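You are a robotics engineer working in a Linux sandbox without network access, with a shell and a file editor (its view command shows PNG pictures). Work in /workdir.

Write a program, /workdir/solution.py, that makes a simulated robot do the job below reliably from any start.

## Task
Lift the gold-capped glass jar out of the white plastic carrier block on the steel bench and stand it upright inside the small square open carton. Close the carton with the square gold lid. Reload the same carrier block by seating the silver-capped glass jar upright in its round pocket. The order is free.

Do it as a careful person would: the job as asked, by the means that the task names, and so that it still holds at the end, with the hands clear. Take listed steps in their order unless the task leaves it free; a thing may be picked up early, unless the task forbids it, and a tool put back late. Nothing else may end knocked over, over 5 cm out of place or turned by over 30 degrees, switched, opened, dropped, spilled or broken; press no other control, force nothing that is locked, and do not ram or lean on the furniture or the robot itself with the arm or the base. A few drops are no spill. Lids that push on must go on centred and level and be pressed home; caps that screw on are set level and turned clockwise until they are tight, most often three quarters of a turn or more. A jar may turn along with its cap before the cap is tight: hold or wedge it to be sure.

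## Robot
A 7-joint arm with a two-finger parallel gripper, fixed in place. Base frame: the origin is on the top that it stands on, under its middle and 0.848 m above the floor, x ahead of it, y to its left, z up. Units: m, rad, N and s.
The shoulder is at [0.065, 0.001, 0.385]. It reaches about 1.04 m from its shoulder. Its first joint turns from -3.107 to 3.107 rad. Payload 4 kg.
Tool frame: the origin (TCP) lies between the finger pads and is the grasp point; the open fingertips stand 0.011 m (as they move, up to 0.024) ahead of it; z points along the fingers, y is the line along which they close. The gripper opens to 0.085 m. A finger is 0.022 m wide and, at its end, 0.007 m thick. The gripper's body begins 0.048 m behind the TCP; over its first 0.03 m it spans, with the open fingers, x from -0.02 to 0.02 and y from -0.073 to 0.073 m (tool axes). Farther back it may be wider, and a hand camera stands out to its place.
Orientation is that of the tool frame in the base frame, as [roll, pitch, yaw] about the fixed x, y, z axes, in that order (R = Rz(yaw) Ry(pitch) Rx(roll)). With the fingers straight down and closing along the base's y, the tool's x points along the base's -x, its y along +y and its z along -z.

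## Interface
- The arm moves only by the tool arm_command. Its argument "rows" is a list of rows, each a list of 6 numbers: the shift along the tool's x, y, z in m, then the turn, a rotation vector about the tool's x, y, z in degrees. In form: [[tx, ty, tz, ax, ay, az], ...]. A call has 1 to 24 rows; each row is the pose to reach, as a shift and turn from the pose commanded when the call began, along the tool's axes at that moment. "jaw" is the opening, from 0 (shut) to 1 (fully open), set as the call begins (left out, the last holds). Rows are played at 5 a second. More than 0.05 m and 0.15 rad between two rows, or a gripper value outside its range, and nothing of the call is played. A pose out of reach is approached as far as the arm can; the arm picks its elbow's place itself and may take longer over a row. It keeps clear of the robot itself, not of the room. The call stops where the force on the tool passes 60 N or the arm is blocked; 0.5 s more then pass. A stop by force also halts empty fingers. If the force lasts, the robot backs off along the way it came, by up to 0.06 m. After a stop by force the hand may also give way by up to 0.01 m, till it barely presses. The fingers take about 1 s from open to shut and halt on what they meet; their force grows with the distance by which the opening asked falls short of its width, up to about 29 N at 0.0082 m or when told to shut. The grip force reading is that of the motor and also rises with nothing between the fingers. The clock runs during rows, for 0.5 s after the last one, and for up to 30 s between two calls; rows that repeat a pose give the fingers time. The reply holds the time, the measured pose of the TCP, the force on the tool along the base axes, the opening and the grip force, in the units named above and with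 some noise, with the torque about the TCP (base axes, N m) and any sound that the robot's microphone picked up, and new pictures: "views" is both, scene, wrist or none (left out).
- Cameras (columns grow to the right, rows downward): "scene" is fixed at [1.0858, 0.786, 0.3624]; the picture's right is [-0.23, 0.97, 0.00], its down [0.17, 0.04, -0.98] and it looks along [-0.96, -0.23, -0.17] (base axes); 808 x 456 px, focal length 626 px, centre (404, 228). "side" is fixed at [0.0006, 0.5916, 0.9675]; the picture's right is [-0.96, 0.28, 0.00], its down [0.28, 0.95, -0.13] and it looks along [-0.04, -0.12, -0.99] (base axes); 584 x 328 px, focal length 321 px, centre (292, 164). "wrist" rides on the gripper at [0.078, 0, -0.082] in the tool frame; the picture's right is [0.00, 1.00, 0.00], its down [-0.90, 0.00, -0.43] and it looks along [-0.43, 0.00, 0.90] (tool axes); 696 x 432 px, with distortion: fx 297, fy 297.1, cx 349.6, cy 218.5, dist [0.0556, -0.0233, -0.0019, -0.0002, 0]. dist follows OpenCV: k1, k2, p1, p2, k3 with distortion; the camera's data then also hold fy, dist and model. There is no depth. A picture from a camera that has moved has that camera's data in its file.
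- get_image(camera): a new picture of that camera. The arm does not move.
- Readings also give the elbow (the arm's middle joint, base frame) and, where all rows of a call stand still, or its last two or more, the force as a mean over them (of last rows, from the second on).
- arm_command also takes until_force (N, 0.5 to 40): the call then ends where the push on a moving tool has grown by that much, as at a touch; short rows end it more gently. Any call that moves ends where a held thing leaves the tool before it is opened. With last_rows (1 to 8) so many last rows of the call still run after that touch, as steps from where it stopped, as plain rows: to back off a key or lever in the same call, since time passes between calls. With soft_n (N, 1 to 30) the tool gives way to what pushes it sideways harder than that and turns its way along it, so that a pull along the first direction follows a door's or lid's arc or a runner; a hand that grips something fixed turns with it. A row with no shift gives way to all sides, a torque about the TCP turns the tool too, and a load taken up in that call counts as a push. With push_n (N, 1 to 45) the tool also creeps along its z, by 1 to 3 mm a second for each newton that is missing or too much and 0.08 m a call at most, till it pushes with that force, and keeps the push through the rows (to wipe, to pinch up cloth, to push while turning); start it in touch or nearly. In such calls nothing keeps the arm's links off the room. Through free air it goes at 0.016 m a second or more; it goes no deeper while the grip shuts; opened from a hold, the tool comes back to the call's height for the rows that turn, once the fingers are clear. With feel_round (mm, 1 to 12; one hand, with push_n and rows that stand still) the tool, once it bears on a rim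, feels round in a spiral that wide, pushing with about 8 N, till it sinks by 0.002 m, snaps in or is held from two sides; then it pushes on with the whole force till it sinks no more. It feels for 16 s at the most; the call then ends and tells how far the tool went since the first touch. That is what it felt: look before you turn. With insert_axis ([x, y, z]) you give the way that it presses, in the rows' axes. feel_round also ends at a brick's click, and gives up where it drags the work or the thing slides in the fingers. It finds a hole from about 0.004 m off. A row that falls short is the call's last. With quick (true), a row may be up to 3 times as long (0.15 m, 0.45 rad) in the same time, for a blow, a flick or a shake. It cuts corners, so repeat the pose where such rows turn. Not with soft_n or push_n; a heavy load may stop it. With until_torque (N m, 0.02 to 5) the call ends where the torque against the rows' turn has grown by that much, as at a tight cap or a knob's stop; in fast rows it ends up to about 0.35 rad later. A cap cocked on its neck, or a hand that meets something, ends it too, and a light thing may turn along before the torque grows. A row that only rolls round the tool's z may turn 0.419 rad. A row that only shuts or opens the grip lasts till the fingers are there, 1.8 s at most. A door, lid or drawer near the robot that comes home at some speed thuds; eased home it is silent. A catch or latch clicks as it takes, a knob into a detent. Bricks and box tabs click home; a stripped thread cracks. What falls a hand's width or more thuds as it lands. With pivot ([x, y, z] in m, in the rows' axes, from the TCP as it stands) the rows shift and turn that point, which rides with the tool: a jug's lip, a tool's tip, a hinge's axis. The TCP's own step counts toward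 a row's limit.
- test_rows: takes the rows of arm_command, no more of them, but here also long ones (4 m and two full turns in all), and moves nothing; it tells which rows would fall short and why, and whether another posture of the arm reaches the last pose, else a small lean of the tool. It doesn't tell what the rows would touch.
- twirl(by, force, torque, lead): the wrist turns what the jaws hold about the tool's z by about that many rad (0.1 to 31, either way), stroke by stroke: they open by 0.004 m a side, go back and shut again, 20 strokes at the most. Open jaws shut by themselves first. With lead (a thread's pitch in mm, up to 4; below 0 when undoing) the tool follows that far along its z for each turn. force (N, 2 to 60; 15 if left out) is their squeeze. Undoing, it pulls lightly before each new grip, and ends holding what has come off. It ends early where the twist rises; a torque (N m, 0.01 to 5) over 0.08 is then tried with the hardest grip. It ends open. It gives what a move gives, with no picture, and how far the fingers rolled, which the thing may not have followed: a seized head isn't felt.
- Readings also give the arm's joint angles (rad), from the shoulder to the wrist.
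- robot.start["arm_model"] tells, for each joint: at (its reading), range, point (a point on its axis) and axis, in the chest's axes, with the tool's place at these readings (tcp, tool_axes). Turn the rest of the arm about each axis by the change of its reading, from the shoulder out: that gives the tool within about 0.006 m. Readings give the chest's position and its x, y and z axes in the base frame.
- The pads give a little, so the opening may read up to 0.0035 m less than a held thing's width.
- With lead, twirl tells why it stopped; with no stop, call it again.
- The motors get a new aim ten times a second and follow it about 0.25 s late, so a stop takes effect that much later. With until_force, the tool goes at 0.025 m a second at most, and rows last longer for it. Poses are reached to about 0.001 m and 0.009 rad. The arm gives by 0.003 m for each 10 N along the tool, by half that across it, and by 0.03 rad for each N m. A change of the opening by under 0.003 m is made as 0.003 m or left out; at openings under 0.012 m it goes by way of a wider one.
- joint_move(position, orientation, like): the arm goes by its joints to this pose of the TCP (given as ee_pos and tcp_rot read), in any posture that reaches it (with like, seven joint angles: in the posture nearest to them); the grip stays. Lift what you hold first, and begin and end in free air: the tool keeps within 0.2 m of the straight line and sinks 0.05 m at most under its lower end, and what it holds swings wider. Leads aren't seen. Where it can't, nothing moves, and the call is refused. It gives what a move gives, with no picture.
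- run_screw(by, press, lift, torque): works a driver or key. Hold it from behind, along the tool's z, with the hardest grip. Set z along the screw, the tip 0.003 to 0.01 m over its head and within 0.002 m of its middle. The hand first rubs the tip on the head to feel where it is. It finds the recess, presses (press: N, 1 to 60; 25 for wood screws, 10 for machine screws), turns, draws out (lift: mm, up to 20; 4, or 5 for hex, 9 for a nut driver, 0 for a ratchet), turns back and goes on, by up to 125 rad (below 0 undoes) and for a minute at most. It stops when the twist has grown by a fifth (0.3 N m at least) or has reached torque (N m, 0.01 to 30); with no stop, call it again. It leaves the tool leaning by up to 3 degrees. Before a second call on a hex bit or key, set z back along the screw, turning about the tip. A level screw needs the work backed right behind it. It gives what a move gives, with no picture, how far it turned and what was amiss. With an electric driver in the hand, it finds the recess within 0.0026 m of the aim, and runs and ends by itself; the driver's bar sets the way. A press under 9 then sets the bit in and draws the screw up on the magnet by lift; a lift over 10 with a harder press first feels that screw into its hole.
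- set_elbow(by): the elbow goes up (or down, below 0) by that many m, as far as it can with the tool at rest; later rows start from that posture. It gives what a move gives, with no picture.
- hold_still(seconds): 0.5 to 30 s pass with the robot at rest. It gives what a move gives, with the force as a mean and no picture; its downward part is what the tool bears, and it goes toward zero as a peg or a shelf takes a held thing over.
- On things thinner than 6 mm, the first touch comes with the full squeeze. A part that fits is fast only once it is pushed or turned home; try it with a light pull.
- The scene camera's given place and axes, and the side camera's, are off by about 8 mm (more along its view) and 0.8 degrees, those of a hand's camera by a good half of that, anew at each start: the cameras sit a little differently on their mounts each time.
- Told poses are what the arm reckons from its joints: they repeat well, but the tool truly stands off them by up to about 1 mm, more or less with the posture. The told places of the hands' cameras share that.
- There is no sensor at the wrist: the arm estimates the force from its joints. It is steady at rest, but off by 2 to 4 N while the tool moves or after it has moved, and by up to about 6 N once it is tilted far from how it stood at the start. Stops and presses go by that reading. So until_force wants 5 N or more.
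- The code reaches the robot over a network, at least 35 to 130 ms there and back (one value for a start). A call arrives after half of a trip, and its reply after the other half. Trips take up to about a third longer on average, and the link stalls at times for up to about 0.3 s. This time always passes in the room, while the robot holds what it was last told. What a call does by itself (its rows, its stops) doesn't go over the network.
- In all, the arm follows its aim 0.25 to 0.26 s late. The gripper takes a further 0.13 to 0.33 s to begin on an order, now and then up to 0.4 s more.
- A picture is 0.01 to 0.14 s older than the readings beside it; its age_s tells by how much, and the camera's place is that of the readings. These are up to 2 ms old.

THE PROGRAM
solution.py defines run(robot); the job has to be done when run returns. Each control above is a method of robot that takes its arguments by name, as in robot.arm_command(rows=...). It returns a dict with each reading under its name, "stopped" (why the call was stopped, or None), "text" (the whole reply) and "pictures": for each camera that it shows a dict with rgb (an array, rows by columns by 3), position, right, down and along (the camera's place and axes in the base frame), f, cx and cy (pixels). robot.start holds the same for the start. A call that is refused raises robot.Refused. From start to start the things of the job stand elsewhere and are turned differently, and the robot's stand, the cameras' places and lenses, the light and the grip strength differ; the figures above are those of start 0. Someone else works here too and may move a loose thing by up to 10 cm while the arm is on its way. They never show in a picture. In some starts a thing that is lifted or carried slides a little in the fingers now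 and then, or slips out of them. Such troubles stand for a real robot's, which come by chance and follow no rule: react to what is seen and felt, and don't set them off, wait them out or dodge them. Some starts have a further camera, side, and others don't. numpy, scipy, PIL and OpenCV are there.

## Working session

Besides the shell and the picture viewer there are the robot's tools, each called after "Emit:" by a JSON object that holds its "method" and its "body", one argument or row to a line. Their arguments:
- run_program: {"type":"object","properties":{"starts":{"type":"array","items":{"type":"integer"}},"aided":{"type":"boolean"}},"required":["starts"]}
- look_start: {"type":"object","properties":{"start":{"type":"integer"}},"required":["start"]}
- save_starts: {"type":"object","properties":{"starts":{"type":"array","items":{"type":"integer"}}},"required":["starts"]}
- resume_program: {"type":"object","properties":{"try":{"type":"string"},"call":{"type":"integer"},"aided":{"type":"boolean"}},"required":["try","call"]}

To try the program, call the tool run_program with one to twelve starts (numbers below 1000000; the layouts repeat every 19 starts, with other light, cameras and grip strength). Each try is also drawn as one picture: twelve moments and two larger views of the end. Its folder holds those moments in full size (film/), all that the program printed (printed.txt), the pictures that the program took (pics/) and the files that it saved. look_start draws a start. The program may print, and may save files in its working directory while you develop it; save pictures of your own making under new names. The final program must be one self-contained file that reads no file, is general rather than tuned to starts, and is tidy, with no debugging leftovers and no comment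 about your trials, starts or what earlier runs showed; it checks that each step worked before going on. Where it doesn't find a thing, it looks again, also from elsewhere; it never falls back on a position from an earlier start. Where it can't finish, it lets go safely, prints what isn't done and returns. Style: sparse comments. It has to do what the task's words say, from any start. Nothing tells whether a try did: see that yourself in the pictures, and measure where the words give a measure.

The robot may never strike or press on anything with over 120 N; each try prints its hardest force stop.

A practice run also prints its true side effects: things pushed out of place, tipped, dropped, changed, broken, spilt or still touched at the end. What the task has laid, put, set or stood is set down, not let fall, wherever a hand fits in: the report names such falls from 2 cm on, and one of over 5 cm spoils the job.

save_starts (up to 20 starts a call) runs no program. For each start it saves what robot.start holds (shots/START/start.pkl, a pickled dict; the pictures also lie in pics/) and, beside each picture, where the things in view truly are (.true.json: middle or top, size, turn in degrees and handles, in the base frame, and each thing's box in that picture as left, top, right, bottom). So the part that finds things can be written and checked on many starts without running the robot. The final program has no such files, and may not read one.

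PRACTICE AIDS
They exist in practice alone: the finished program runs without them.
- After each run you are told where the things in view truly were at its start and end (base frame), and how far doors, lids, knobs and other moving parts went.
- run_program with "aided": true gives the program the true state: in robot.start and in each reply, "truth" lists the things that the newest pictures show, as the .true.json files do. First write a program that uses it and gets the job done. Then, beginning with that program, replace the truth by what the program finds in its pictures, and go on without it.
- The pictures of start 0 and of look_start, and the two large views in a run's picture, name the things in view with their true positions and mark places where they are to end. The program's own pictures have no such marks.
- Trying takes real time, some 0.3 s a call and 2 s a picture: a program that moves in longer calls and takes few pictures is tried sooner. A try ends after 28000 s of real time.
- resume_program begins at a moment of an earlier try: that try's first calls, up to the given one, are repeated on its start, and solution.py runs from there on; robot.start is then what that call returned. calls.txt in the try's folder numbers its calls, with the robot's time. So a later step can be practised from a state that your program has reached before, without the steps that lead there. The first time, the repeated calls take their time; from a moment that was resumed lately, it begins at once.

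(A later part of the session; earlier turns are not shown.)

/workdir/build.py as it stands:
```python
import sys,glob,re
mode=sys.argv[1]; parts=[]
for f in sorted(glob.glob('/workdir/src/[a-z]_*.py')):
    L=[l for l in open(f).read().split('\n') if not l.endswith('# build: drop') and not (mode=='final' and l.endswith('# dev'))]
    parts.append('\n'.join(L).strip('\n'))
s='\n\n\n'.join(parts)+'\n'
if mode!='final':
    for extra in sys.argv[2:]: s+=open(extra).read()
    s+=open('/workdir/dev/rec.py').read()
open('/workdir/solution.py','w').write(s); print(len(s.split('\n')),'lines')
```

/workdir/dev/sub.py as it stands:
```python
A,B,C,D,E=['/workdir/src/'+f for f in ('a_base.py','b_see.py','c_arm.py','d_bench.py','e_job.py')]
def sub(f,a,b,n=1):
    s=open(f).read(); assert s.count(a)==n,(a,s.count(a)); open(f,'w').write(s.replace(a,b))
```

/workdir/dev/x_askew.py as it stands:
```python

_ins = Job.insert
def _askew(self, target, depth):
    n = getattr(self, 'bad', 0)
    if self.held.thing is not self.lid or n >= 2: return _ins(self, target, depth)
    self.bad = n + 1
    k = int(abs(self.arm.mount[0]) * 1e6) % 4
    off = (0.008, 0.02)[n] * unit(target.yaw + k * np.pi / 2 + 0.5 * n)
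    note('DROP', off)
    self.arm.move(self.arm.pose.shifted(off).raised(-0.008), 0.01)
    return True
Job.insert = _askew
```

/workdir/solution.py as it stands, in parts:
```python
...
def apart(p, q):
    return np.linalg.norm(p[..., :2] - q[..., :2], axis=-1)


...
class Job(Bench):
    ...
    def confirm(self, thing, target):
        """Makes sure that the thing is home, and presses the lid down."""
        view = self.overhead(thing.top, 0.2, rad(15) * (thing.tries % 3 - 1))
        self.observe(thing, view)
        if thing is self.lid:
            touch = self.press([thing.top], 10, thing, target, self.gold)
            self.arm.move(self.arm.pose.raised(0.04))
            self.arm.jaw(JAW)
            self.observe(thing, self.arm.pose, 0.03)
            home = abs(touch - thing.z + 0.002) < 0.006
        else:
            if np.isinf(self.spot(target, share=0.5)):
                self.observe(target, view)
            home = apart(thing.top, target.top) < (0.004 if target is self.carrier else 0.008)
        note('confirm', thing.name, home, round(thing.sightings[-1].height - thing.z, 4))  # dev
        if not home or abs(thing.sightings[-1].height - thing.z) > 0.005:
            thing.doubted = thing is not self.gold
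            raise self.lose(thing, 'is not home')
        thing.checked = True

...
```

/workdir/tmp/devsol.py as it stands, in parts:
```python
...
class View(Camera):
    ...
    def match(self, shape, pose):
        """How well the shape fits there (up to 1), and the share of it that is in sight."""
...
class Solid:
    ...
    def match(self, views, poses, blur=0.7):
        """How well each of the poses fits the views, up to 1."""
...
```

```bash
cd /workdir && tail -45 runs/064_start414/log.txt | cut -c1-200; cat runs/064_start414/printed.txt; grep -hE "pressed|confirm lid|confirm gold lid|confirm .*lid" runs/0[4-6]*/log.txt | cut -c1-100 | tail -150 | awk '{$1="";print}' | paste - - | head -100
```

```text
138   play [0.1954 0.8625 0.0208] [ 0.1884 -0.4907 -0.9953] [-0.5, 0.2, 1.8] 0.0851 0.1 
139 spot lid 0.012 [([0.1964, 0.8642], 0.98, 0.62, 0.8)]
140   jaw 0.08050000000000002 0.0812 0.0
141   jaw 0.07610000000000001 0.0768 1.7
143   squeeze [1.7, 1.5, 0.9]
144 spot lid 0.012 [([0.197, 0.8643], 0.98, 0.48, 0.1)]
144 gripped [-0.7262  0.1273  4.8738] [ 3.6423 -2.6134 -7.1768 -0.2539 -1.6524  3.3468]
144 held lid 0.98 [-0.0557 -0.0007  0.1087] 0.2
145   play [0.1954 0.8625 0.0408] [ 0.1884 -0.6907  0.2047] [0.9, 0.4, 2.9] 0.0768 1.5 
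145 travel False [0.06 0.03] 0.0
146   play [0.1954 0.8625 0.1008] [ 0.4884 -0.4907 -0.6953] [0.0, -1.2, 3.5] 0.0768 1.6 
152   follow 6 [-0.0114  0.6873  0.1191] [ 1.62  0.99 -0.3   1.63 -1.23 -0.49  1.02] 0.11 245.7
153   play [-0.0109  0.6873  0.0882] [ 0.3425  0.0753 -0.7   ] [1.7, -1.6, 1.9] 0.0768 1.5 
154 held lid 0.97 [ 0.2101 -0.1118 -0.2937] 0.5
154 spot carton 0.012 [([0.0107, 0.7878], 0.97, 1.0, -0.5)]
154 travel True [0. 0.] 0.0
155   play [0.01   0.7854 0.0862] [ 0.2234 -0.2515 -0.7   ] [1.8, 0.1, 1.6] 0.0768 1.3 
156 held lid 0.98 [-0.3019  0.0458 -0.7022] 0.6
156 above 0.0 0.0
156 spot carton 0.13 [([-0.0495, 0.8913], 0.22, 1.0, 0.4), ([-0.0497, 0.8561], 0.21, 0.88, -0.8)]
156 DROP [-0.0017 -0.0078  0.    ]
157   play [0.0082 0.7775 0.0782] [-0.1364 -0.1431 -0.4   ] [1.0, -0.8, -0.2] 0.0768 0.6 
158   jaw 0.08879999999999999 0.0851 0.1
159   play [0.0082 0.7775 0.1082] [ 0.4636 -0.5431 -0.3   ] [2.5, -0.1, 2.5] 0.0851 0.1 
160   jaw 0.085 0.0851 0.1
161   jaw 0.085 0.0851 0.0
161 travel False [0. 0.] 0.0
166   follow 5 [0.0364 0.7141 0.1581] [ 1.58  1.02  0.03  1.04 -0.15  0.84  0.41] 0.02 267.0
167   play [0.0354 0.7142 0.1575] [-1.2305 -0.2825 -0.9532] [-0.2, 0.5, 0.7] 0.0851 0.1 
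168 spot lid 0.012 [([0.0086, 0.7796], 0.96, 1.0, 5.7)]
169   jaw 0 0.0 17.1
169 travel False [0.   0.01] 0.0
171   follow 2 [0.0084 0.7766 0.108 ] [ 1.6   1.28 -0.16  0.63  0.17  0.98 -0.06] 0.02 274.6
172   play [0.0088 0.7769 0.0983] [0.6556 0.3711 0.6766] [1.2, -1.6, 1.3] 0.0 17.5 
174   STOP stopped in row 6: the force on the tool changed by as much as was asked; the commanded pose now lies on the ro [0.0091 0.7777 0.0878] [2.6, -2.0, 4.4] 
174   play [0.0088 0.7769 0.0782] [0.2556 0.7711 9.5776] [2.6, -2.0, 4.4] 0.0 17.6 
176   play [0.0088 0.7769 0.0782] [0.0556 1.0711 8.7776] [3.3, -5.4, 11.2] 0.0 17.7 
176 pressed 0.0617 [3.3, -5.4, 11.2]
177   play [0.0088 0.7769 0.1182] [-0.2444 -0.8289 -0.5224] [0.1, -1.0, 0.5] 0.0 17.4 
178   jaw 0.085 0.0851 0.0
178 travel True [0. 0.] 0.0
179   play [0.0088 0.7769 0.1482] [ 0.4556 -0.4289 -0.7224] [-0.3, 0.5, 1.9] 0.0851 0.1 
180 spot lid 0.012 [([0.0078, 0.7816], 0.86, 1.0, 1.8)]
180 confirm lid True 0.0019
181   play [0.0088 0.7769 0.25  ] [-0.4444 -0.0289 -0.1   ] [0.6, -0.8, 1.5] 0.0851 0.0 
 pressed 0.0647 [-2.0, 0.5, 2.0]	 confirm lid False 0.0069
 pressed 0.0683 [-1.1, -0.4, 2.1]	 confirm lid False 0.0012
 pressed 0.0569 [-3.4, -1.4, 5.8]	 confirm lid True -0.0001
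 pressed 0.0169 [0.9, -1.7, -3.2]	 pressed 0.0167 [-0.9, -1.9, -2.0]
 pressed 0.0166 [-2.1, -0.3, -2.1]	 pressed 0.0161 [-1.1, -2.8, 0.2]
 pressed 0.0159 [-1.7, -1.4, -0.6]	 pressed 0.063 [-1.7, -4.4, 6.1]
 confirm lid False 0.0064	 pressed 0.0577 [-0.7, -2.0, 3.8]
 confirm lid True -0.0	 pressed 0.0642 [-0.4, -0.1, 1.8]
 confirm lid False 0.0062	 pressed 0.0574 [-0.1, 0.0, 2.9]
 confirm lid True 0.0003	 pressed 0.0578 [-1.4, -0.2, 5.2]
 confirm lid True 0.0007	 pressed 0.058 [0.7, -2.3, 4.8]
 confirm lid True 0.0008	 pressed 0.0569 [-0.6, -2.2, 7.8]
 confirm lid True 0.0003	 pressed 0.058 [-0.8, 0.4, 4.9]
 confirm lid True 0.0004	 pressed 0.0587 [-0.3, -1.2, 9.6]
 confirm lid True 0.0012	 pressed 0.0581 [-0.6, -2.0, 6.9]
 confirm lid True 0.0006	 pressed 0.0575 [1.0, -2.4, 6.2]
 confirm lid True 0.0011	 pressed 0.0587 [-2.2, 1.3, 5.5]
 confirm lid True 0.0006	 pressed 0.0572 [1.1, 0.0, 5.0]
 confirm lid True 0.0009	 pressed 0.0581 [-0.4, -0.2, 5.5]
 confirm lid True 0.0006	 pressed 0.057 [1.1, -2.6, 6.8]
 confirm lid True 0.0002	 pressed 0.0572 [0.9, -2.6, 9.5]
 confirm lid True 0.0007	 pressed 0.0575 [-2.4, -0.3, 5.9]
 confirm lid True 0.0011	 pressed 0.0581 [1.3, -0.7, 5.9]
 confirm lid True 0.0007	 pressed 0.058 [-1.8, 0.9, 7.2]
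 confirm lid True 0.0007	 pressed 0.056 [-0.6, -4.8, 7.4]
 confirm lid True 0.0005	 pressed 0.0596 [0.1, -2.0, 5.3]
 confirm lid True 0.0014	 pressed 0.0576 [1.4, -1.0, 5.9]
 confirm lid True 0.0015	 pressed 0.0578 [-0.9, -0.8, 9.7]
 confirm lid True 0.0015	 pressed 0.0564 [-0.3, -2.2, 6.6]
 confirm lid True 0.0014	 pressed 0.0576 [1.0, -4.9, 4.4]
 confirm lid True 0.0007	 pressed 0.0579 [0.8, 0.3, 6.9]
 confirm lid True 0.0006	 pressed 0.0563 [0.6, -3.9, 6.8]
 confirm lid True 0.0014	 pressed 0.0581 [-0.7, 0.2, 6.0]
 confirm lid True 0.0012	 pressed 0.0579 [-0.6, 1.6, 6.2]
 confirm lid True 0.0012	 pressed 0.0562 [-0.1, -2.5, 7.8]
 confirm lid True 0.0008	 pressed 0.0578 [0.8, -0.5, 5.2]
 confirm lid True 0.0012	 pressed 0.0563 [0.2, -2.1, 8.5]
 confirm lid True 0.0012	 pressed 0.0576 [-0.7, -0.7, 6.5]
 confirm lid True 0.0005	 pressed 0.0562 [-0.3, -1.4, 6.5]
 confirm lid True 0.0012	 pressed 0.0583 [0.4, -2.1, 3.7]
 confirm lid True 0.001	 pressed 0.0564 [0.2, -3.0, 6.8]
 confirm lid True 0.0015	 pressed 0.0626 [-0.2, -1.6, 7.4]
 confirm lid False 0.0027	 pressed 0.0643 [-1.4, -1.2, -0.3]
 confirm lid False 0.0013	 pressed 0.058 [1.4, -2.5, 3.5]
 confirm lid True 0.0004	 pressed 0.0617 [3.3, -5.4, 11.2]
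 confirm lid True 0.0019	 pressed 0.0637 [-2.5, 1.6, 8.7]
 confirm lid False 0.0054	 pressed 0.0588 [-1.0, 1.3, 4.9]
 confirm lid True 0.0003	 pressed 0.0621 [-1.6, 1.2, 3.4]
 confirm lid False 0.0032	 pressed 0.0651 [1.9, 0.5, 4.4]
 confirm lid False 0.0006	 pressed 0.0576 [-1.8, 0.7, 6.4]
 confirm lid True 0.0006	
```

```bash
cd /workdir && cat src/d_bench.py
```

```text
from c_arm import *  # build: drop

# ---------------------------------------------------------------- what stands where


class Thing:
    """pose is that of the middle of its top; while it is not found, that is where to look first.
    home is where it was first seen, seat the thing that it sits in or on.
    A doubted thing has failed its check, and is taken as it lies however well it seems to stand."""

    def __init__(self, name, shape, z, solid=None):
        self.name, self.shape, self.solid = name, shape, solid
        self.pose, self.home, self.seat = Pose(z * UP), None, None
        self.found = self.checked = self.doubted = False
        self.sightings, self.tries, self.searches, self.fumbles = [], 0, 0, 0
        self.turns = stack([standing(0 * UP, a) for a in np.arange(0, 6.28, shape.period or rad(10))])

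    @property
    def top(self):
        return self.pose.p

    @property
    def z(self):
        return self.pose.p[2]

    @property
    def yaw(self):
        return np.arctan2(self.pose.axes[1, 0], self.pose.axes[0, 0])

    @property
    def hull(self):
        return self.pose.points(self.solid.hull)

    @property
    def upright(self):
        return self.pose.lean < 0.01


def ring(inner, outer):
    return np.vstack([circle(r, 0, 60)[0] for r in np.linspace(inner, outer, 11)])


def in_a_row(view, sighting):
    """Whether a box has a twin right beside it, as the cells of a tray have."""
    twins = [s for s in view.find(BOX, sighting.z, sighting.top, 0.075, 5) if s.score > 0.5 and s.share > 0.6]
    offsets = [np.sort(np.abs((s.top - sighting.top) @ turn(sighting.yaw * UP))) for s in twins]
    return any(across < 0.006 and along > 0.05 for _, across, along in offsets)


def credible(view, sighting, share):
    shape, top, reach = sighting.shape, sighting.top, np.linalg.norm(sighting.local)
    return (sighting.score > (0.8 if shape is LID else 0.62) and sighting.share > share
            and abs(sighting.height - sighting.z) < 0.005 + 0.1 * reach ** 2
            and (shape is not LID or view.tint(top + ring(0.005, 0.03)) > view.tint(top + ring(0.07, 0.09)) + 15))


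def crossing(sightings):
    """The point nearest to the sightings' rays, and how far it lies from them."""
    rays = [s.camera.axes @ s.local / np.linalg.norm(s.local) for s in sightings]
    lines = [(np.eye(3) - np.outer(r, r), s.camera.eye) for r, s in zip(rays, sightings)]
    point = np.linalg.pinv(sum(across for across, _ in lines)) @ sum(across @ eye for across, eye in lines)
    return point, max(np.linalg.norm(across @ (point - eye)) for across, eye in lines)


def rank(views, shape, z):
    """Groups of sightings in several wide views that may be one lone thing of that shape, the likeliest first."""
    found = [v.find(shape, z, v.cast((v.lens['cx'], 0.8 * v.lens['cy']), z), 0.42, 16 if shape is CAP else 8)
             for v in views]
    found = [[s for s in f if s.score > 0.5 and s.share > 0.5 and apart(s.top, SHOULDER) < 1.05] for f in found]
    around, ranked = ring(shape.size + 0.008, shape.size + 0.028), []
    alone = {s: s.score - 0.6 * v.busy(at(s.top, 0.6 * z) + around) for v, f in zip(views, found) for s in f}
    for seed in alone:
        group = [max(near, key=lambda s: s.score) for f in found
                 if (near := [s for s in f if apart(s.top, seed.top) < 0.015])]
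        if any(set(group) & set(other) for _, other in ranked):
            continue
        point, miss = crossing(group) if len(group) > 1 else (at(seed.top, z + 0.02), 0)
        ranked.append((np.mean([alone[s] for s in group]) - 8 * abs(point[2] - z) - 20 * miss, group))
    ranked.sort(key=lambda r: -r[0])
    note('rank', z, [(round(m, 2), len(g), g[-1].top[:2].round(3).tolist()) for m, g in ranked[:3]])  # dev
    return [group for merit, group in ranked[:3] if merit > max(0.4, ranked[0][0] - 0.15)]


def novelties(before, after, around):
    """Places where the later views show edges that the earlier ones did not, the nearest first."""
    line = np.linspace(-0.4, 0.4, 201)
    grid = at(around, 0.03) + np.stack(np.meshgrid(line, line, [0], indexing='ij'), -1)[:, :, 0]
    total, weight = 0, 0.5
    for old, new in zip(before, after):
        was, now = (np.minimum(np.linalg.norm(v.slopes, axis=2), 6) for v in (old, new))
        free = sample(new.free, new.project(grid)) * sample(old.free, old.project(grid))
        fresh = sample(now, new.project(grid)) - sample(ndimage.maximum_filter(was, 5), old.project(grid))
        total, weight = total + free * excess(fresh, 0.5), weight + free
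    change = ndimage.gaussian_filter(total / weight, 6)
    peaks = grid[(change == ndimage.maximum_filter(change, 21)) & (change > 0.08)]
    return sorted(peaks, key=lambda p: apart(p, around))


def lid_bearing(pictures):
    """The direction in which the fixed cameras show the gold lid, if they do."""
    found = []
    for picture in pictures.values():
        view = View(picture, np.zeros(6))
        mask = (view.yellow > np.median(view.yellow) + 20).astype(np.uint8)
        _, _, stats, middles = cv2.connectedComponentsWithStats(mask)
        for k in np.argsort(-stats[:, 4])[1:10]:
            spot = view.cast(middles[k], LID_H / 2)
            if stats[k, 4] > 60 and 0.25 < apart(spot, SHOULDER) < 1.1:
                found += [s for s in view.find(LID, LID_H, spot, 0.06, 2) if s.score > 0.6 and s.share > 0.8]
    return radial(max(found, key=lambda s: s.score).top) if found else None


class Bench:
    """Keeps track of the things, and moves the hand among them."""

    def __init__(self, robot):
        self.arm = Arm(robot)
        self.carrier = Thing('carrier block', LOADED_CARRIER, COLLAR_H)
        self.carton = Thing('carton', EMPTY_BOX, BOX_H)
        self.lid = Thing('lid', LID, LID_H, lid_solid())
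        self.gold = Thing('gold-capped jar', CAP, JAR_SEATED, jar_solid())
        self.silver = Thing('silver-capped jar', CAP, JAR_H, jar_solid())
        self.things = (self.lid, self.carton, self.carrier, self.gold, self.silver)
        self.gold.seat, self.gold.checked = self.carrier, True
        self.groups, self.first, self.wide, self.view, self.held = [], [], [], None, None
        self.bearing = lid_bearing(robot.start['pictures'])
        if self.bearing is None:
            self.bearing = radial(self.arm.hand.p)

    def put(self, thing, pose, seat=None, found=True):
        thing.pose, thing.seat, thing.found, thing.checked, thing.sightings = pose, seat, found, False, []
        seats = (self.gold.seat, self.silver.seat)
        self.carton.shape = BOX if self.carton in seats else EMPTY_BOX
        self.carrier.shape = LOADED_CARRIER if self.carrier in seats else EMPTY_CARRIER

    def lose(self, thing, why):
        self.put(thing, thing.pose, found=False)
        return Setback(f'the {thing.name} {why}')

    def seated(self, thing, target):
        z = JAR_SEATED if target is self.carrier else LID_SEATED if thing is self.lid else JAR_H + BOX_FLOOR
        return standing(at(target.top, z), target.yaw)

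    def homes(self):
        return [t.home for t in self.things if t.home is not None]

    def blocks(self, *without):
        out = [MAST, PLATE]
        for t in self.things:
            if not t.found or t in without or (self.held and t is self.held.thing):
                continue
            x, y, z = t.top
            if not t.upright:
                middle = t.hull.mean(0)
                out.append((*middle[:2], 0, 0, 0, apart(t.hull, middle).max(), t.hull[:, 2].max()))
            elif t is self.carrier:
                out += [(x, y, t.yaw, BASE_L / 2, BASE_W / 2, 0, BASE_H + 0.003), (x, y, 0, 0, 0, COLLAR_R, z)]
            elif t.shape is CAP:
                out.append((x, y, 0, 0, 0, JAR_R, z))
            else:
                half = (LID_W if t is self.lid else BOX_W) / 2
                out.append((x, y, t.yaw, half, half, 0, z))
        return out

    def walls(self):
        """The blocks, but with the carton and the pocket's mouth hollow."""
        carton, carrier, out = self.carton, self.carrier, self.blocks(self.carton, self.carrier)
        if carton.found:
            out += [(*(carton.top + (BOX_W / 2 - 0.0015) * unit(a))[:2], a, 0.0015, BOX_W / 2, 0, BOX_H)
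                    for a in carton.yaw + np.arange(4) * np.pi / 2]
        if carrier.found:
            x, y, _ = carrier.top
            out += [(x, y, carrier.yaw, BASE_L / 2, BASE_W / 2, 0, BASE_H), (x, y, 0, 0, 0, COLLAR_R, COLLAR_H - 0.016)]
            out += [(x, y, 0, 0, 0, 0.005, z) for x, y, z in carrier.pose.points(circle(0.035, 0, 10, rad(100))[0])]
        return out

    def spheres(self):
        hand = hand_spheres(self.arm.width)
        return np.vstack([hand, self.held.spheres()]) if self.held else hand

    def effort(self, hands, width, *without):
        """How awkward these poses are: reach, room for the hand, and a wrist that strays from the things' area."""
        spheres = hand_spheres(width)
        possible = (hands.lean > rad(109)) & (lowest(hands, spheres) > 0.001)
        cost, hands = np.full(possible.shape, np.inf), hands[possible]
        gap = clearance(hands, spheres, self.blocks(*without))
        swing = np.arccos(np.clip(np.sum(hands.ahead * unit(radial(hands.p)), -1), -1, 1))
        cost[possible] = (np.maximum(strain(hands), strain(hands.raised(0.05))) + 0.5 * swing ** 2
                          + 0.3 * (np.pi - hands.lean) + np.where(gap < 0.002, np.inf, 100 * excess(0.02, gap))
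                          + 60 * excess(outside(wrist(hands), [SHOULDER] + self.homes()), 0.15))
        return cost

    def travel(self, goal):
        """Goes to the goal by the lowest way that is clear: up, across and down."""
        arm, spheres, blocks = self.arm, self.spheres(), self.blocks()
        here = arm.pose
        near = apart(here.p, goal.p) < 0.14 and np.abs(here.axes - goal.axes).max() < 0.2
        if near:
            way, ends = stack([here] + here.towards(goal, 0.005)), stack([here, goal])
            margin = min(0.012, clearance(ends, spheres, blocks).min() - 0.002)
            floor = min(0.04, lowest(ends, spheres).min() - 0.002)
        else:
            route = arm.route(arm.posture(goal))
            way, margin, floor = stack([arm.chain(q)[1] for q in route[:-1]] + [goal]), 0.025, 0.065
        lifts = np.mgrid[0:0.2:0.01, 0:0.2:0.01].reshape(2, -1).T
        ways = way.raised(np.linspace(*lifts.T, len(way.p)).T)
        faults = (excess(margin, clearance(ways, spheres, blocks)) + excess(floor, lowest(ways, spheres))
                  + 0.001 * np.isinf(strain(ways)))
        k = np.argmin(lifts.sum(1) + 100 * faults.sum(1))
        note('travel', near, lifts[k], round(faults[k].sum(), 3))  # dev
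        if lifts[k, 0]:
            arm.move(here.raised(lifts[k, 0]))
        if not near:
            arm.follow(route, ways[k])
        elif lifts[k, 1]:
            arm.move(ways[k][-1])
        arm.move(goal, 0.012, rest=1)

    def look(self):
        self.view = self.arm.look()
        if self.held:
            self.held.check(self.view)
        return self.view

    def vantage(self, thing, near, lift):
        """A clear pose, turned like near and close to it, from which the hand's camera sees the thing."""
        back, side, up = np.mgrid[-0.04:0.241:0.02, -0.12:0.121:0.04, lift:lift + 0.221:0.02].reshape(3, -1)
        shifts = np.outer(-back, near.ahead) + np.outer(side, near.axes[:, 1]) + np.outer(up, UP)
        hands = near.shifted(shifts)
        surround = circle(0.75 * thing.shape.size + 0.012, 0, 12)[0]
        points = thing.pose.points(np.vstack([thing.shape.points[::3], surround]))
        as_now = self.view.hand.points((points - hands.p[:, None]) @ near.axes)
        hidden = 1 - sample(self.view.free, self.view.project(as_now)).mean(1)
        spheres = self.spheres()
        gap = np.minimum(clearance(hands, spheres, self.blocks()), lowest(hands, spheres) - 0.04)
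        cost = (np.linalg.norm(shifts * [1, 1, 2 if self.held else 1], axis=1) + np.abs(side) + 1.5 * hidden
                + 100 * excess(0.011, gap) + 0.02 * strain(hands))
        if np.isinf(cost.min()):
            raise Setback(f'the {thing.name} is out of reach')
        return hands[cost.argmin()]

    def overhead(self, spot, reach, swing, tilt=rad(15)):
        """A pose, turned about as asked, whose camera is that far from the spot and looks at it."""
        swings, tilts = rad(np.mgrid[-60:61:7.5, 15:66:5].reshape(2, -1))
        hands = Pose(spot, [frame(radial(spot) + s, t) for s, t in zip(swings, tilts)])
        hands = hands @ Pose([0.24 * reach - 0.078, 0, 0.083 - 0.97 * reach])
        cost = self.effort(hands, JAW) + 2 * (np.abs(swings - swing) + np.abs(tilts - tilt))
        if np.isinf(cost.min()):
            raise Setback('a place to look at is out of reach')
        return hands[cost.argmin()]

    def sighting(self, thing, radius, share):
        """The upright thing in the newest picture, within that radius of where it was."""
        found = self.view.find(thing.shape, thing.z, thing.top, radius, 2 if radius < 0.02 else 8)
        note('spot', thing.name, radius, [(s.top[:2].round(4).tolist(), round(s.score, 2), round(s.share, 2), round((s.height - s.z) * 1e3, 1)) for s in found[:2]])  # dev
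        others = [t.top for t in self.things if t is not thing and t.shape is thing.shape and t.found]
        for seen in found:
            doubtful = thing is self.carton and not (thing.found and apart(seen.top, thing.top) < 0.012)
            if credible(self.view, seen, share) and all(apart(seen.top, p) > 0.03 for p in others):
                if not (doubtful and in_a_row(self.view, seen)):
                    return seen
        return None

    def spot(self, thing, radius=0.012, share=0.6):
        """Updates the thing from the newest picture; gives how far it has moved, infinity if it isn't seen."""
        seen = self.sighting(thing, radius, share)
        if not seen:
            return np.inf
        moved = apart(seen.top, thing.top)
        if thing.shape.period:
            moved += abs(wrap(seen.yaw - thing.yaw, thing.shape.period)) * thing.shape.size
        if moved > 0.007:
            thing.sightings = []
            for other in self.things:
                if (other.checked and other.seat is thing) or (thing.checked and thing.seat is other):
                    other.pose, other.sightings = other.pose.shifted(seen.top - thing.top), []
        self.record(thing, [seen])
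        return moved

    def record(self, thing, sightings):
        if not thing.sightings:
            self.groups.append(thing.sightings)
        thing.sightings += sightings
        if not self.held:
            calibrate(self.arm.mount, self.groups[:30])
        last = thing.sightings[-1]
        thing.pose = standing(last.top, last.yaw if thing.shape.period else thing.yaw)

    def observe(self, thing, near, lift=0.0):
        """Finds the upright thing again from close by; gives how far it has moved."""
        for higher, back, radii in ((0, 0, (0.012, 0.13)), (0.14, 0.04, (0.012, 0.15))):
            self.travel(self.vantage(thing, near.shifted(-back * near.ahead), lift + higher))
            self.look()
            for radius in radii:
                if np.isfinite(moved := self.spot(thing, radius)):
                    return moved
        raise self.lose(thing, 'is not where it was')

    def survey(self, bearing):
        """Three wide views of the bench in that direction, from well above everything."""
        self.arm.pass_mast(bearing)
        self.arm.rise(0.47)
        self.wide = []
        for reach, side, swing in ((0.48, 0.12, -10), (0.55, -0.07, 20), (0.65, 0.08, -5)):
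            place = at(SHOULDER, 0.47) + reach * unit(bearing) + side * unit(bearing + np.pi / 2)
            self.arm.swing(Pose(place, frame(bearing + rad(swing), rad(28))))
            self.wide.append(self.look())

    def discover(self, things):
        """Finds these things standing upright anywhere on the bench."""
        bearing = self.bearing
        for offset in (0, 20, -20, 65, -65):
            things = [t for t in things if not t.found]
            if not things:
                break
            self.survey(bearing + rad(offset))
            guesses = {thing: rank(self.wide, thing.shape, thing.z) for thing in things}
            if not self.first and any(guesses.values()):
                self.first, self.bearing = self.wide, bearing + rad(offset)
            for thing in filter(guesses.get, things):
                thing.sightings, thing.found = [], True
                self.record(thing, guesses[thing][0])
            for k, thing in enumerate(filter(guesses.get, things)):
                thing.found = False
                self.verify(thing, guesses[thing], rad(35) * (-1) ** k)
            note('mount', self.arm.mount * 1e3, [(t.name, t.top, np.degrees(t.yaw).round()) for t in self.things])  # dev
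        if self.carrier.found and self.gold.home is None:
            self.gold.pose = self.seated(self.gold, self.carrier)
            self.gold.home, self.gold.found = self.carrier.top, True

    def verify(self, thing, groups, swing):
        """Looks closely at the places where the thing may stand until it is seen at one."""
        for group in groups:
            thing.pose = standing(group[-1].top, group[-1].yaw)
            for side in (swing, -swing):
                self.travel(self.overhead(thing.top, 0.26, side))
                self.look()
                if any(np.isfinite(self.spot(thing, radius)) for radius in (0.012, 0.13)):
                    thing.found, thing.home = True, thing.top if thing.home is None else thing.home
                    return
            thing.sightings.clear()
            thing.sightings = []

    def identify(self, thing, spot, views):
        """Score and pose of a jar or the lid at rest near the spot; from 0.58 on the score leaves no doubt."""
        solid = thing.solid
        near = [t for t in self.things if t.found and t.upright and apart(t.top, spot) < 0.16]
        for other in near if thing.shape is CAP else ():
            if other.shape in (EMPTY_BOX, EMPTY_CARRIER):
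                seat = self.seated(thing, other)
                score, pose = solid.anneal(views, seat[None], (0.002, 0.001, 0.0005), [])
                note('  seat', other.name, round(score, 2), np.degrees(pose.lean).round())  # dev
                if score > 0.65 and np.linalg.norm(pose.p - seat.p) < 0.006:
                    return score, pose if thing.doubted else seat
            # Other things' edges can pass for part of a jar.
            for view in views:
                found = [s for s in view.find(other.shape, other.z, other.top, 0.012, 2) if s.score > 0.5]
                view.discount(other.shape, standing(found[0].top, found[0].yaw) if found else other.pose)
        score, pose = solid.locate(views, spot, self.walls(), thing.pose.axes[:, 2])
        crowded = distance(pose.points(solid.hull), self.blocks()).min() < 0.01
        expected = np.linalg.norm(pose.p - thing.top) < 0.015 and pose.axes[:, 2] @ thing.pose.axes[:, 2] > 0.9
        note('examine', thing.name, spot, round(score, 2), crowded, pose.p, np.degrees(pose.lean).round())  # dev
        return score + 0.1 * expected - (0.2 if thing is self.lid else 0.05 * crowded), pose

    def examine(self, thing, spot):
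        """Looks at the spot from three sides."""
        views = []
        for swing, tilt in ((-45, 45), (45, 45), (0, 15)):
            self.travel(self.overhead(at(spot, 0.05), 0.26, rad(swing), rad(tilt)))
            views.append(self.look())
        for target in (self.carton, self.carrier):
            if target.found and apart(target.top, spot) < 0.12 and np.isinf(self.spot(target)):
                self.spot(target, 0.13)
        return self.identify(thing, spot, views)

    def seek(self, thing):
        """Finds a jar or the lid again, where the bench looks changed or where it was last."""
        self.survey(self.bearing)
        spots = [p for p in novelties(self.first, self.wide, thing.top) if apart(p, SHOULDER) < 1.05][:5]
        if apart(thing.top, thing.home) < 0.06 or thing.hull[:, 2].min() < 0.01:
            spots.insert(0, thing.top)
        note('novel', np.round(spots, 3).tolist())  # dev
        tried, best, pose = [], 0.43, None
        for spot in spots + [thing.top]:
            if best < 0.58 and all(apart(spot, p) > 0.04 for p in tried):
                tried.append(spot)
                best, pose = max((best, pose), self.examine(thing, spot), key=lambda fit: fit[0])
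        if pose is None:
            return
        self.put(thing, pose)
        if pose.lean < rad(7) and not thing.doubted:
            z = thing.solid.height if pose.p[2] < thing.solid.height + 0.004 else pose.p[2]
            self.put(thing, standing(at(pose.p, z), thing.yaw))
            for target in (self.carton, self.carrier):
                seat = self.seated(thing, target)
                if apart(seat.p, pose.p) < 0.007 and abs(seat.p[2] - pose.p[2]) < 0.004:
                    self.put(thing, seat, target)

    def find_all(self):
        missing = [t for t in self.things if not t.found and t.searches < 2]
        self.discover([t for t in missing if not t.seat and (t.home is None or not t.solid)])
        for thing in missing:
            if not thing.found and thing.solid and thing.home is not None:
                self.seek(thing)
            thing.searches = 0 if thing.found else thing.searches + 1
```

```bash
cd /workdir && cat src/a_base.py
```

```text
"""Packs the gold-capped jar in its carton, closes it, and reloads the carrier with the silver-capped jar."""
import cv2
import numpy as np
from scipy import fft, ndimage
from scipy.optimize import least_squares
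from scipy.spatial.transform import Rotation

rad = np.radians
UP = np.array([0.0, 0.0, 1.0])
SHOULDER = np.array([0.06, 0.0, 0.385])
UPPER_ARM, FOREARM, HAND, JAW = 0.4208, 0.3144, 0.3095, 0.085
# The robot's own mast and base plate, as blocks for clearance().
MAST = (-0.053, 0.19, 0, 0, 0, 0.035, 2.0)
PLATE = (0.02, 0.05, 0, 0.12, 0.18, 0, 0.1)
# Joints 2 to 7 with the hand above the shoulder, and with it well above the bench.
FOLDED, UNFOLDED = (-1.0, 0, 1.7, 0, 1.9, 0), (0.1, 0, 1.6, 0, 1.0, 0)

JAR_R, JAR_H, CAP_H = 0.028, 0.049, 0.021
BOX_W, BOX_H, BOX_FLOOR = 0.068, 0.054, 0.003
LID_W, LID_H, LID_SEATED = 0.077, 0.016, 0.058
COLLAR_R, COLLAR_H, POCKET_FLOOR, JAR_SEATED = 0.0405, 0.089, 0.062, 0.111
BASE_L, BASE_W, BASE_H = 0.147, 0.111, 0.038
TILTS, RUN_UP, TRIES = rad(np.arange(0, 61, 5)), 0.06, 16

# ---------------------------------------------------------------- geometry


def unit(az):
    return np.stack([np.cos(az), np.sin(az), np.zeros(np.shape(az))], -1)


def wrap(a, period):
    return (a + period / 2) % period - period / 2


def turn(vec):
    return cv2.Rodrigues(np.array(vec, float))[0]


def radial(p):
    p = np.asarray(p)
    return np.arctan2(p[..., 1] - SHOULDER[1], p[..., 0] - SHOULDER[0])


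def at(p, z):
    return np.array([p[0], p[1], z])


def apart(p, q):
    return np.linalg.norm(p[..., :2] - q[..., :2], axis=-1)


def excess(value, limit):
    return np.maximum(value - limit, 0)


def frame(az, tilt):
    """Tool axes: fingers leaning by tilt towards az, closing level, camera on the az side."""
    z = np.sin(tilt) * unit(az) - np.cos(tilt) * UP
    x = np.cos(tilt) * unit(az) + np.sin(tilt) * UP
    return np.c_[x, np.cross(z, x), z]


def fingertip(width):
    return np.interp(width, [0, 0.03, 0.056, 0.077, 0.085], [0.0242, 0.0236, 0.0199, 0.014, 0.0109])


def circle(r, z, n, arc=np.pi):
    a = (np.arange(n // 2) + 0.5) / (n // 2) * arc - arc / 2
    normal = unit(np.r_[a, a + np.pi])
    return normal * r + z * UP, normal


def rectangle(length, width, z, n, part=0.85):
    points, normals = [], []
    for k in range(4):
        out, side = (length, width) if k % 2 == 0 else (width, length)
        for t in np.linspace(-part, part, n // 4):
            points.append(unit(k * np.pi / 2) * out / 2 + unit((k + 1) * np.pi / 2) * t * side / 2 + z * UP)
            normals.append(unit(k * np.pi / 2))
    return np.array(points), np.array(normals)


class Pose:
    """A place with its axes, or an array of them."""

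    def __init__(self, p, axes=np.eye(3)):
        self.p, self.axes = np.asarray(p, float), np.asarray(axes, float)

    def __matmul__(self, other):
        return Pose(self.p + (self.axes @ other.p[..., None])[..., 0], self.axes @ other.axes)

    def __getitem__(self, index):
        p, axes = np.broadcast_arrays(self.p[..., None], self.axes)
        return Pose(p[..., 0][index], axes[index])

    @property
    def ahead(self):
        return np.cross(UP, self.axes[..., 1])

    @property
    def lean(self):
        return np.arccos(np.clip(self.axes[..., 2, 2], -1, 1))

    def inverse(self):
        return Pose(-self.p @ self.axes, self.axes.T)

    def points(self, local):
        return self.p[..., None, :] + local @ self.axes.swapaxes(-1, -2)

    def shifted(self, shift):
        return Pose(self.p + shift, self.axes)

    def raised(self, by):
        return self.shifted(np.multiply.outer(by, UP))

    def towards(self, goal, step):
        """Evenly spaced poses on the straight way to the goal."""
        spin = Rotation.from_matrix(goal.axes @ self.axes.T).as_rotvec()
        n = int(np.ceil(max(step, np.linalg.norm(goal.p - self.p), np.linalg.norm(spin) / 3) / step))
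        return [Pose(self.p + f * (goal.p - self.p), turn(f * spin) @ self.axes) for f in np.arange(1, n + 1) / n]


def standing(top, yaw=0.0):
    return Pose(top, turn(yaw * UP))


def stack(poses):
    return Pose([q.p for q in poses], [q.axes for q in poses])


def distance(points, blocks):
    """Signed distance from upright blocks (x, y, yaw, half length, half width, rounding, height)."""
    gap = np.ones(points.shape[:-1])
    for x, y, yaw, length, width, rounding, height in blocks:
        q = np.abs((points - [x, y, 0]) @ turn(yaw * UP))[..., :2] - [length, width]
        side = np.linalg.norm(excess(q, 0), axis=-1) + np.minimum(q.max(-1), 0) - rounding
        above = points[..., 2] - height
        gap = np.minimum(gap, np.hypot(excess(side, 0), excess(above, 0)) + np.minimum(np.maximum(side, above), 0))
    return gap


def clearance(pose, spheres, blocks):
    """The least gap between the blocks and the spheres (x, y, z, radius) that ride with the pose."""
    gap = np.inf
    for part in np.array_split(spheres, 1 + pose.p.size * len(spheres) // 150000):
        gap = np.minimum(gap, (distance(pose.points(part[:, :3]), blocks) - part[:, 3]).min(-1, initial=np.inf))
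    return gap


def lowest(pose, spheres):
    return pose.p[..., 2] + (pose.axes[..., 2, :] @ spheres[:, :3].T - spheres[:, 3]).min(-1)


def outside(points, corners):
    """How far points lie outside the area that the corners span, seen from above."""
    ways = circle(1, 0, 36)[1].T
    return (points @ ways - (np.array(corners) @ ways).max(0)).max(-1)
```

```bash
cd /workdir && cat > dev/t23.py <<'E'
import glob,re,ast,numpy as np
for f in sorted(glob.glob('/workdir/runs/0[3-6]*/log.txt')):
    L=open(f).read().split('\n'); carton=None; lids=[]; pr=None; drop=False
    for l in L:
        m=re.match(r'\s*\d+ spot carton [\d.]+ (\[.+\])',l)
        if m:
            s=ast.literal_eval(m.group(1))[0]
            if s[1]>.62 and s[2]>.3: carton=np.array(s[0])
        m=re.match(r'\s*\d+ spot lid [\d.]+ (\[.+\])',l)
        if m: lids.append(ast.literal_eval(m.group(1))[0])
        m=re.match(r'\s*\d+ pressed ([\d.]+) (.*)',l)
        if m: pr=(float(m.group(1)),ast.literal_eval(m.group(2))[2]); n=len(lids)
        if 'DROP' in l: drop=True
        if re.match(r'\s*\d+ in ',l): drop=False
        m=re.match(r'\s*\d+ confirm lid (\w+)',l)
        if m and pr and carton is not None:
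            a,b=lids[n-1],lids[-1]
            print(f.split('/')[3],'D' if drop else ' ',m.group(1),pr,'before',a[1],a[3],round(np.linalg.norm(a[0]-carton)*1e3,1),'after',b[1],b[3],round(np.linalg.norm(b[0]-carton)*1e3,1))
E
python3 dev/t23.py | tail -120
```

```text
031_start102   True (0.0565, 9.6) before 0.98 0.3 27.0 after 0.98 0.9 27.3
031_start105   True (0.056, 8.6) before 0.98 -0.0 1.0 after 0.98 0.8 1.1
031_start196   True (0.0581, 5.8) before 0.98 0.7 0.4 after 0.98 1.0 0.4
033_start209   True (0.0574, 8.3) before 0.98 0.2 0.5 after 0.98 0.5 1.4
033_start211   True (0.0569, 7.5) before 0.98 1.2 0.4 after 0.98 0.8 1.3
033_start215   True (0.0575, 5.4) before 0.98 0.3 0.6 after 0.98 0.6 1.3
033_start220   True (0.0578, 5.7) before 0.98 0.5 1.6 after 0.98 1.0 2.1
034_start232   True (0.0576, 6.0) before 0.98 1.2 0.4 after 0.98 1.2 0.9
034_start240   True (0.0577, 7.0) before 0.98 0.2 0.6 after 0.98 0.6 0.7
034_start246   True (0.0589, 4.4) before 0.98 -0.1 0.7 after 0.98 0.4 0.7
035_start233   True (0.0579, 6.6) before 0.98 0.3 0.7 after 0.98 1.3 1.7
035_start248   True (0.0589, 4.9) before 0.98 0.4 0.8 after 0.98 1.4 0.8
038_start400   True (0.0585, 4.7) before 0.98 0.5 0.5 after 0.98 1.3 0.6
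038_start401   True (0.057, 5.5) before 0.98 -0.4 1.1 after 0.98 0.1 0.7
038_start402   True (0.0569, 8.4) before 0.98 1.4 0.9 after 0.86 1.1 1.1
038_start404   True (0.0577, 4.0) before 0.98 0.3 0.8 after 0.97 0.8 1.0
038_start405   True (0.0575, 3.8) before 0.98 0.4 0.5 after 0.97 0.2 0.4
038_start406   True (0.0568, 6.5) before 0.98 0.1 0.4 after 0.98 0.6 0.7
038_start407   True (0.058, 3.2) before 0.91 -0.6 2.4 after 0.98 0.8 2.1
038_start408   True (0.0574, 5.0) before 0.98 0.9 0.4 after 0.98 0.6 1.2
038_start409   True (0.0573, 9.7) before 0.98 0.7 1.8 after 0.97 1.6 1.3
045_start401 D False (0.0647, 2.0) before 0.91 0.5 8.3 after 0.88 7.1 5.4
045_start401 D False (0.0683, 2.1) before 0.82 0.0 22.4 after 0.86 1.2 20.5
045_start401   True (0.0569, 5.8) before 0.98 -0.3 0.6 after 0.98 -0.1 1.0
045_start405 D False (0.063, 6.1) before 0.96 2.4 8.7 after 0.97 6.6 6.1
045_start405   True (0.0577, 3.8) before 0.98 0.1 0.2 after 0.98 -0.0 0.4
045_start408 D False (0.0642, 1.8) before 0.92 3.9 8.5 after 0.95 6.4 7.9
045_start408   True (0.0574, 2.9) before 0.98 0.4 0.4 after 0.97 0.3 0.9
046_start410   True (0.0578, 5.2) before 0.98 -0.2 0.8 after 0.98 0.8 0.7
046_start411   True (0.058, 4.8) before 0.98 -0.1 0.8 after 0.98 0.9 0.5
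046_start412   True (0.0569, 7.8) before 0.98 0.6 1.1 after 0.98 0.3 1.6
046_start413   True (0.058, 4.9) before 0.98 0.1 0.5 after 0.98 0.4 0.2
046_start414   True (0.0587, 9.6) before 0.97 1.3 0.1 after 0.97 1.3 0.6
046_start415   True (0.0581, 6.9) before 0.98 0.7 0.4 after 0.97 0.6 0.7
046_start416   True (0.0575, 6.2) before 0.98 1.0 0.1 after 0.98 1.2 0.1
047_start417   True (0.0587, 5.5) before 0.97 -0.6 0.7 after 0.98 0.6 0.3
047_start418   True (0.0572, 5.0) before 0.97 0.4 0.8 after 0.97 0.9 1.1
047_start419   True (0.0581, 5.5) before 0.98 0.4 1.9 after 0.98 0.6 1.4
047_start420   True (0.057, 6.8) before 0.98 0.1 0.5 after 0.98 0.2 0.8
047_start421   True (0.0572, 9.5) before 0.98 0.7 0.6 after 0.98 0.7 0.6
047_start422   True (0.0575, 5.9) before 0.98 0.6 0.9 after 0.98 1.1 0.6
048_start423   True (0.0581, 5.9) before 0.98 0.4 0.9 after 0.97 0.7 1.1
048_start424   True (0.058, 7.2) before 0.97 0.8 0.9 after 0.97 0.7 0.9
048_start425   True (0.056, 7.4) before 0.98 1.0 1.1 after 0.98 0.6 0.7
048_start426   True (0.0596, 5.3) before 0.86 0.2 0.9 after 0.98 1.5 0.5
048_start427   True (0.0576, 5.9) before 0.98 0.9 0.3 after 0.98 1.5 0.5
048_start428   True (0.0578, 9.7) before 0.98 0.8 0.9 after 0.97 1.6 0.4
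050_start5004   True (0.0564, 6.6) before 0.98 0.7 0.8 after 0.97 1.5 0.2
050_start5006   True (0.0576, 4.4) before 0.95 -0.4 1.3 after 0.95 0.7 1.2
054_start423   True (0.0579, 6.9) before 0.98 0.5 1.0 after 0.98 0.6 1.3
054_start5004   True (0.0563, 6.8) before 0.98 0.7 1.5 after 0.97 1.4 0.9
055_start423   True (0.0581, 6.0) before 0.98 0.9 1.0 after 0.98 1.2 0.9
056_start423   True (0.0579, 6.2) before 0.98 0.4 0.9 after 0.97 1.2 0.4
057_start5004   True (0.0562, 7.8) before 0.98 0.5 1.1 after 0.97 0.8 1.3
060_start423   True (0.0578, 5.2) before 0.98 0.5 1.3 after 0.98 1.2 1.7
060_start5004   True (0.0563, 8.5) before 0.98 0.8 0.6 after 0.97 1.2 0.3
062_start215   True (0.0576, 6.5) before 0.98 0.5 0.7 after 0.98 0.5 0.4
062_start5004   True (0.0562, 6.5) before 0.98 0.4 1.6 after 0.97 1.2 1.3
063_start410   True (0.0583, 3.7) before 0.98 -0.3 0.5 after 0.98 1.0 0.6
063_start5004   True (0.0564, 6.8) before 0.98 1.4 0.4 after 0.97 1.5 0.4
064_start411 D False (0.0626, 7.4) before 0.94 3.9 8.4 after 0.92 2.7 7.9
064_start411 D False (0.0643, -0.3) before 0.81 2.8 22.4 after 0.82 1.3 19.0
064_start411   True (0.058, 3.5) before 0.98 -0.1 1.0 after 0.98 0.4 0.6
064_start414 D True (0.0617, 11.2) before 0.96 5.7 8.5 after 0.86 1.8 6.8
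064_start417 D False (0.0637, 8.7) before 0.94 2.6 7.9 after 0.97 5.5 7.9
064_start417   True (0.0588, 4.9) before 0.97 -0.8 0.4 after 0.98 0.3 0.4
064_start422 D False (0.0621, 3.4) before 0.91 3.5 8.5 after 0.91 3.2 6.9
064_start422 D False (0.0651, 4.4) before 0.82 1.1 22.4 after 0.86 0.6 21.5
064_start422   True (0.0576, 6.4) before 0.98 0.5 0.4 after 0.98 0.6 1.4
```

```bash
cd /workdir/dev && python3 - <<'E'
from sub import *
sub(E, """            home = abs(touch - thing.z + 0.002) < 0.006
""", """            # A lid that hangs on the carton's rim stands a little high and off centre.
            home = -0.008 < touch - thing.z < (0.003 if apart(thing.top, target.top) < 0.004 else 0.0015)
""")
E
cd .. && python3 build.py dev dev/x_askew.py && grep -n -A3 "hangs on" solution.py
```

```text
1693 lines
1555:            # A lid that hangs on the carton's rim stands a little high and off centre.
1556-            home = -0.008 < touch - thing.z < (0.003 if apart(thing.top, target.top) < 0.004 else 0.0015)
1557-        else:
1558-            if np.isinf(self.spot(target, share=0.5)):
```

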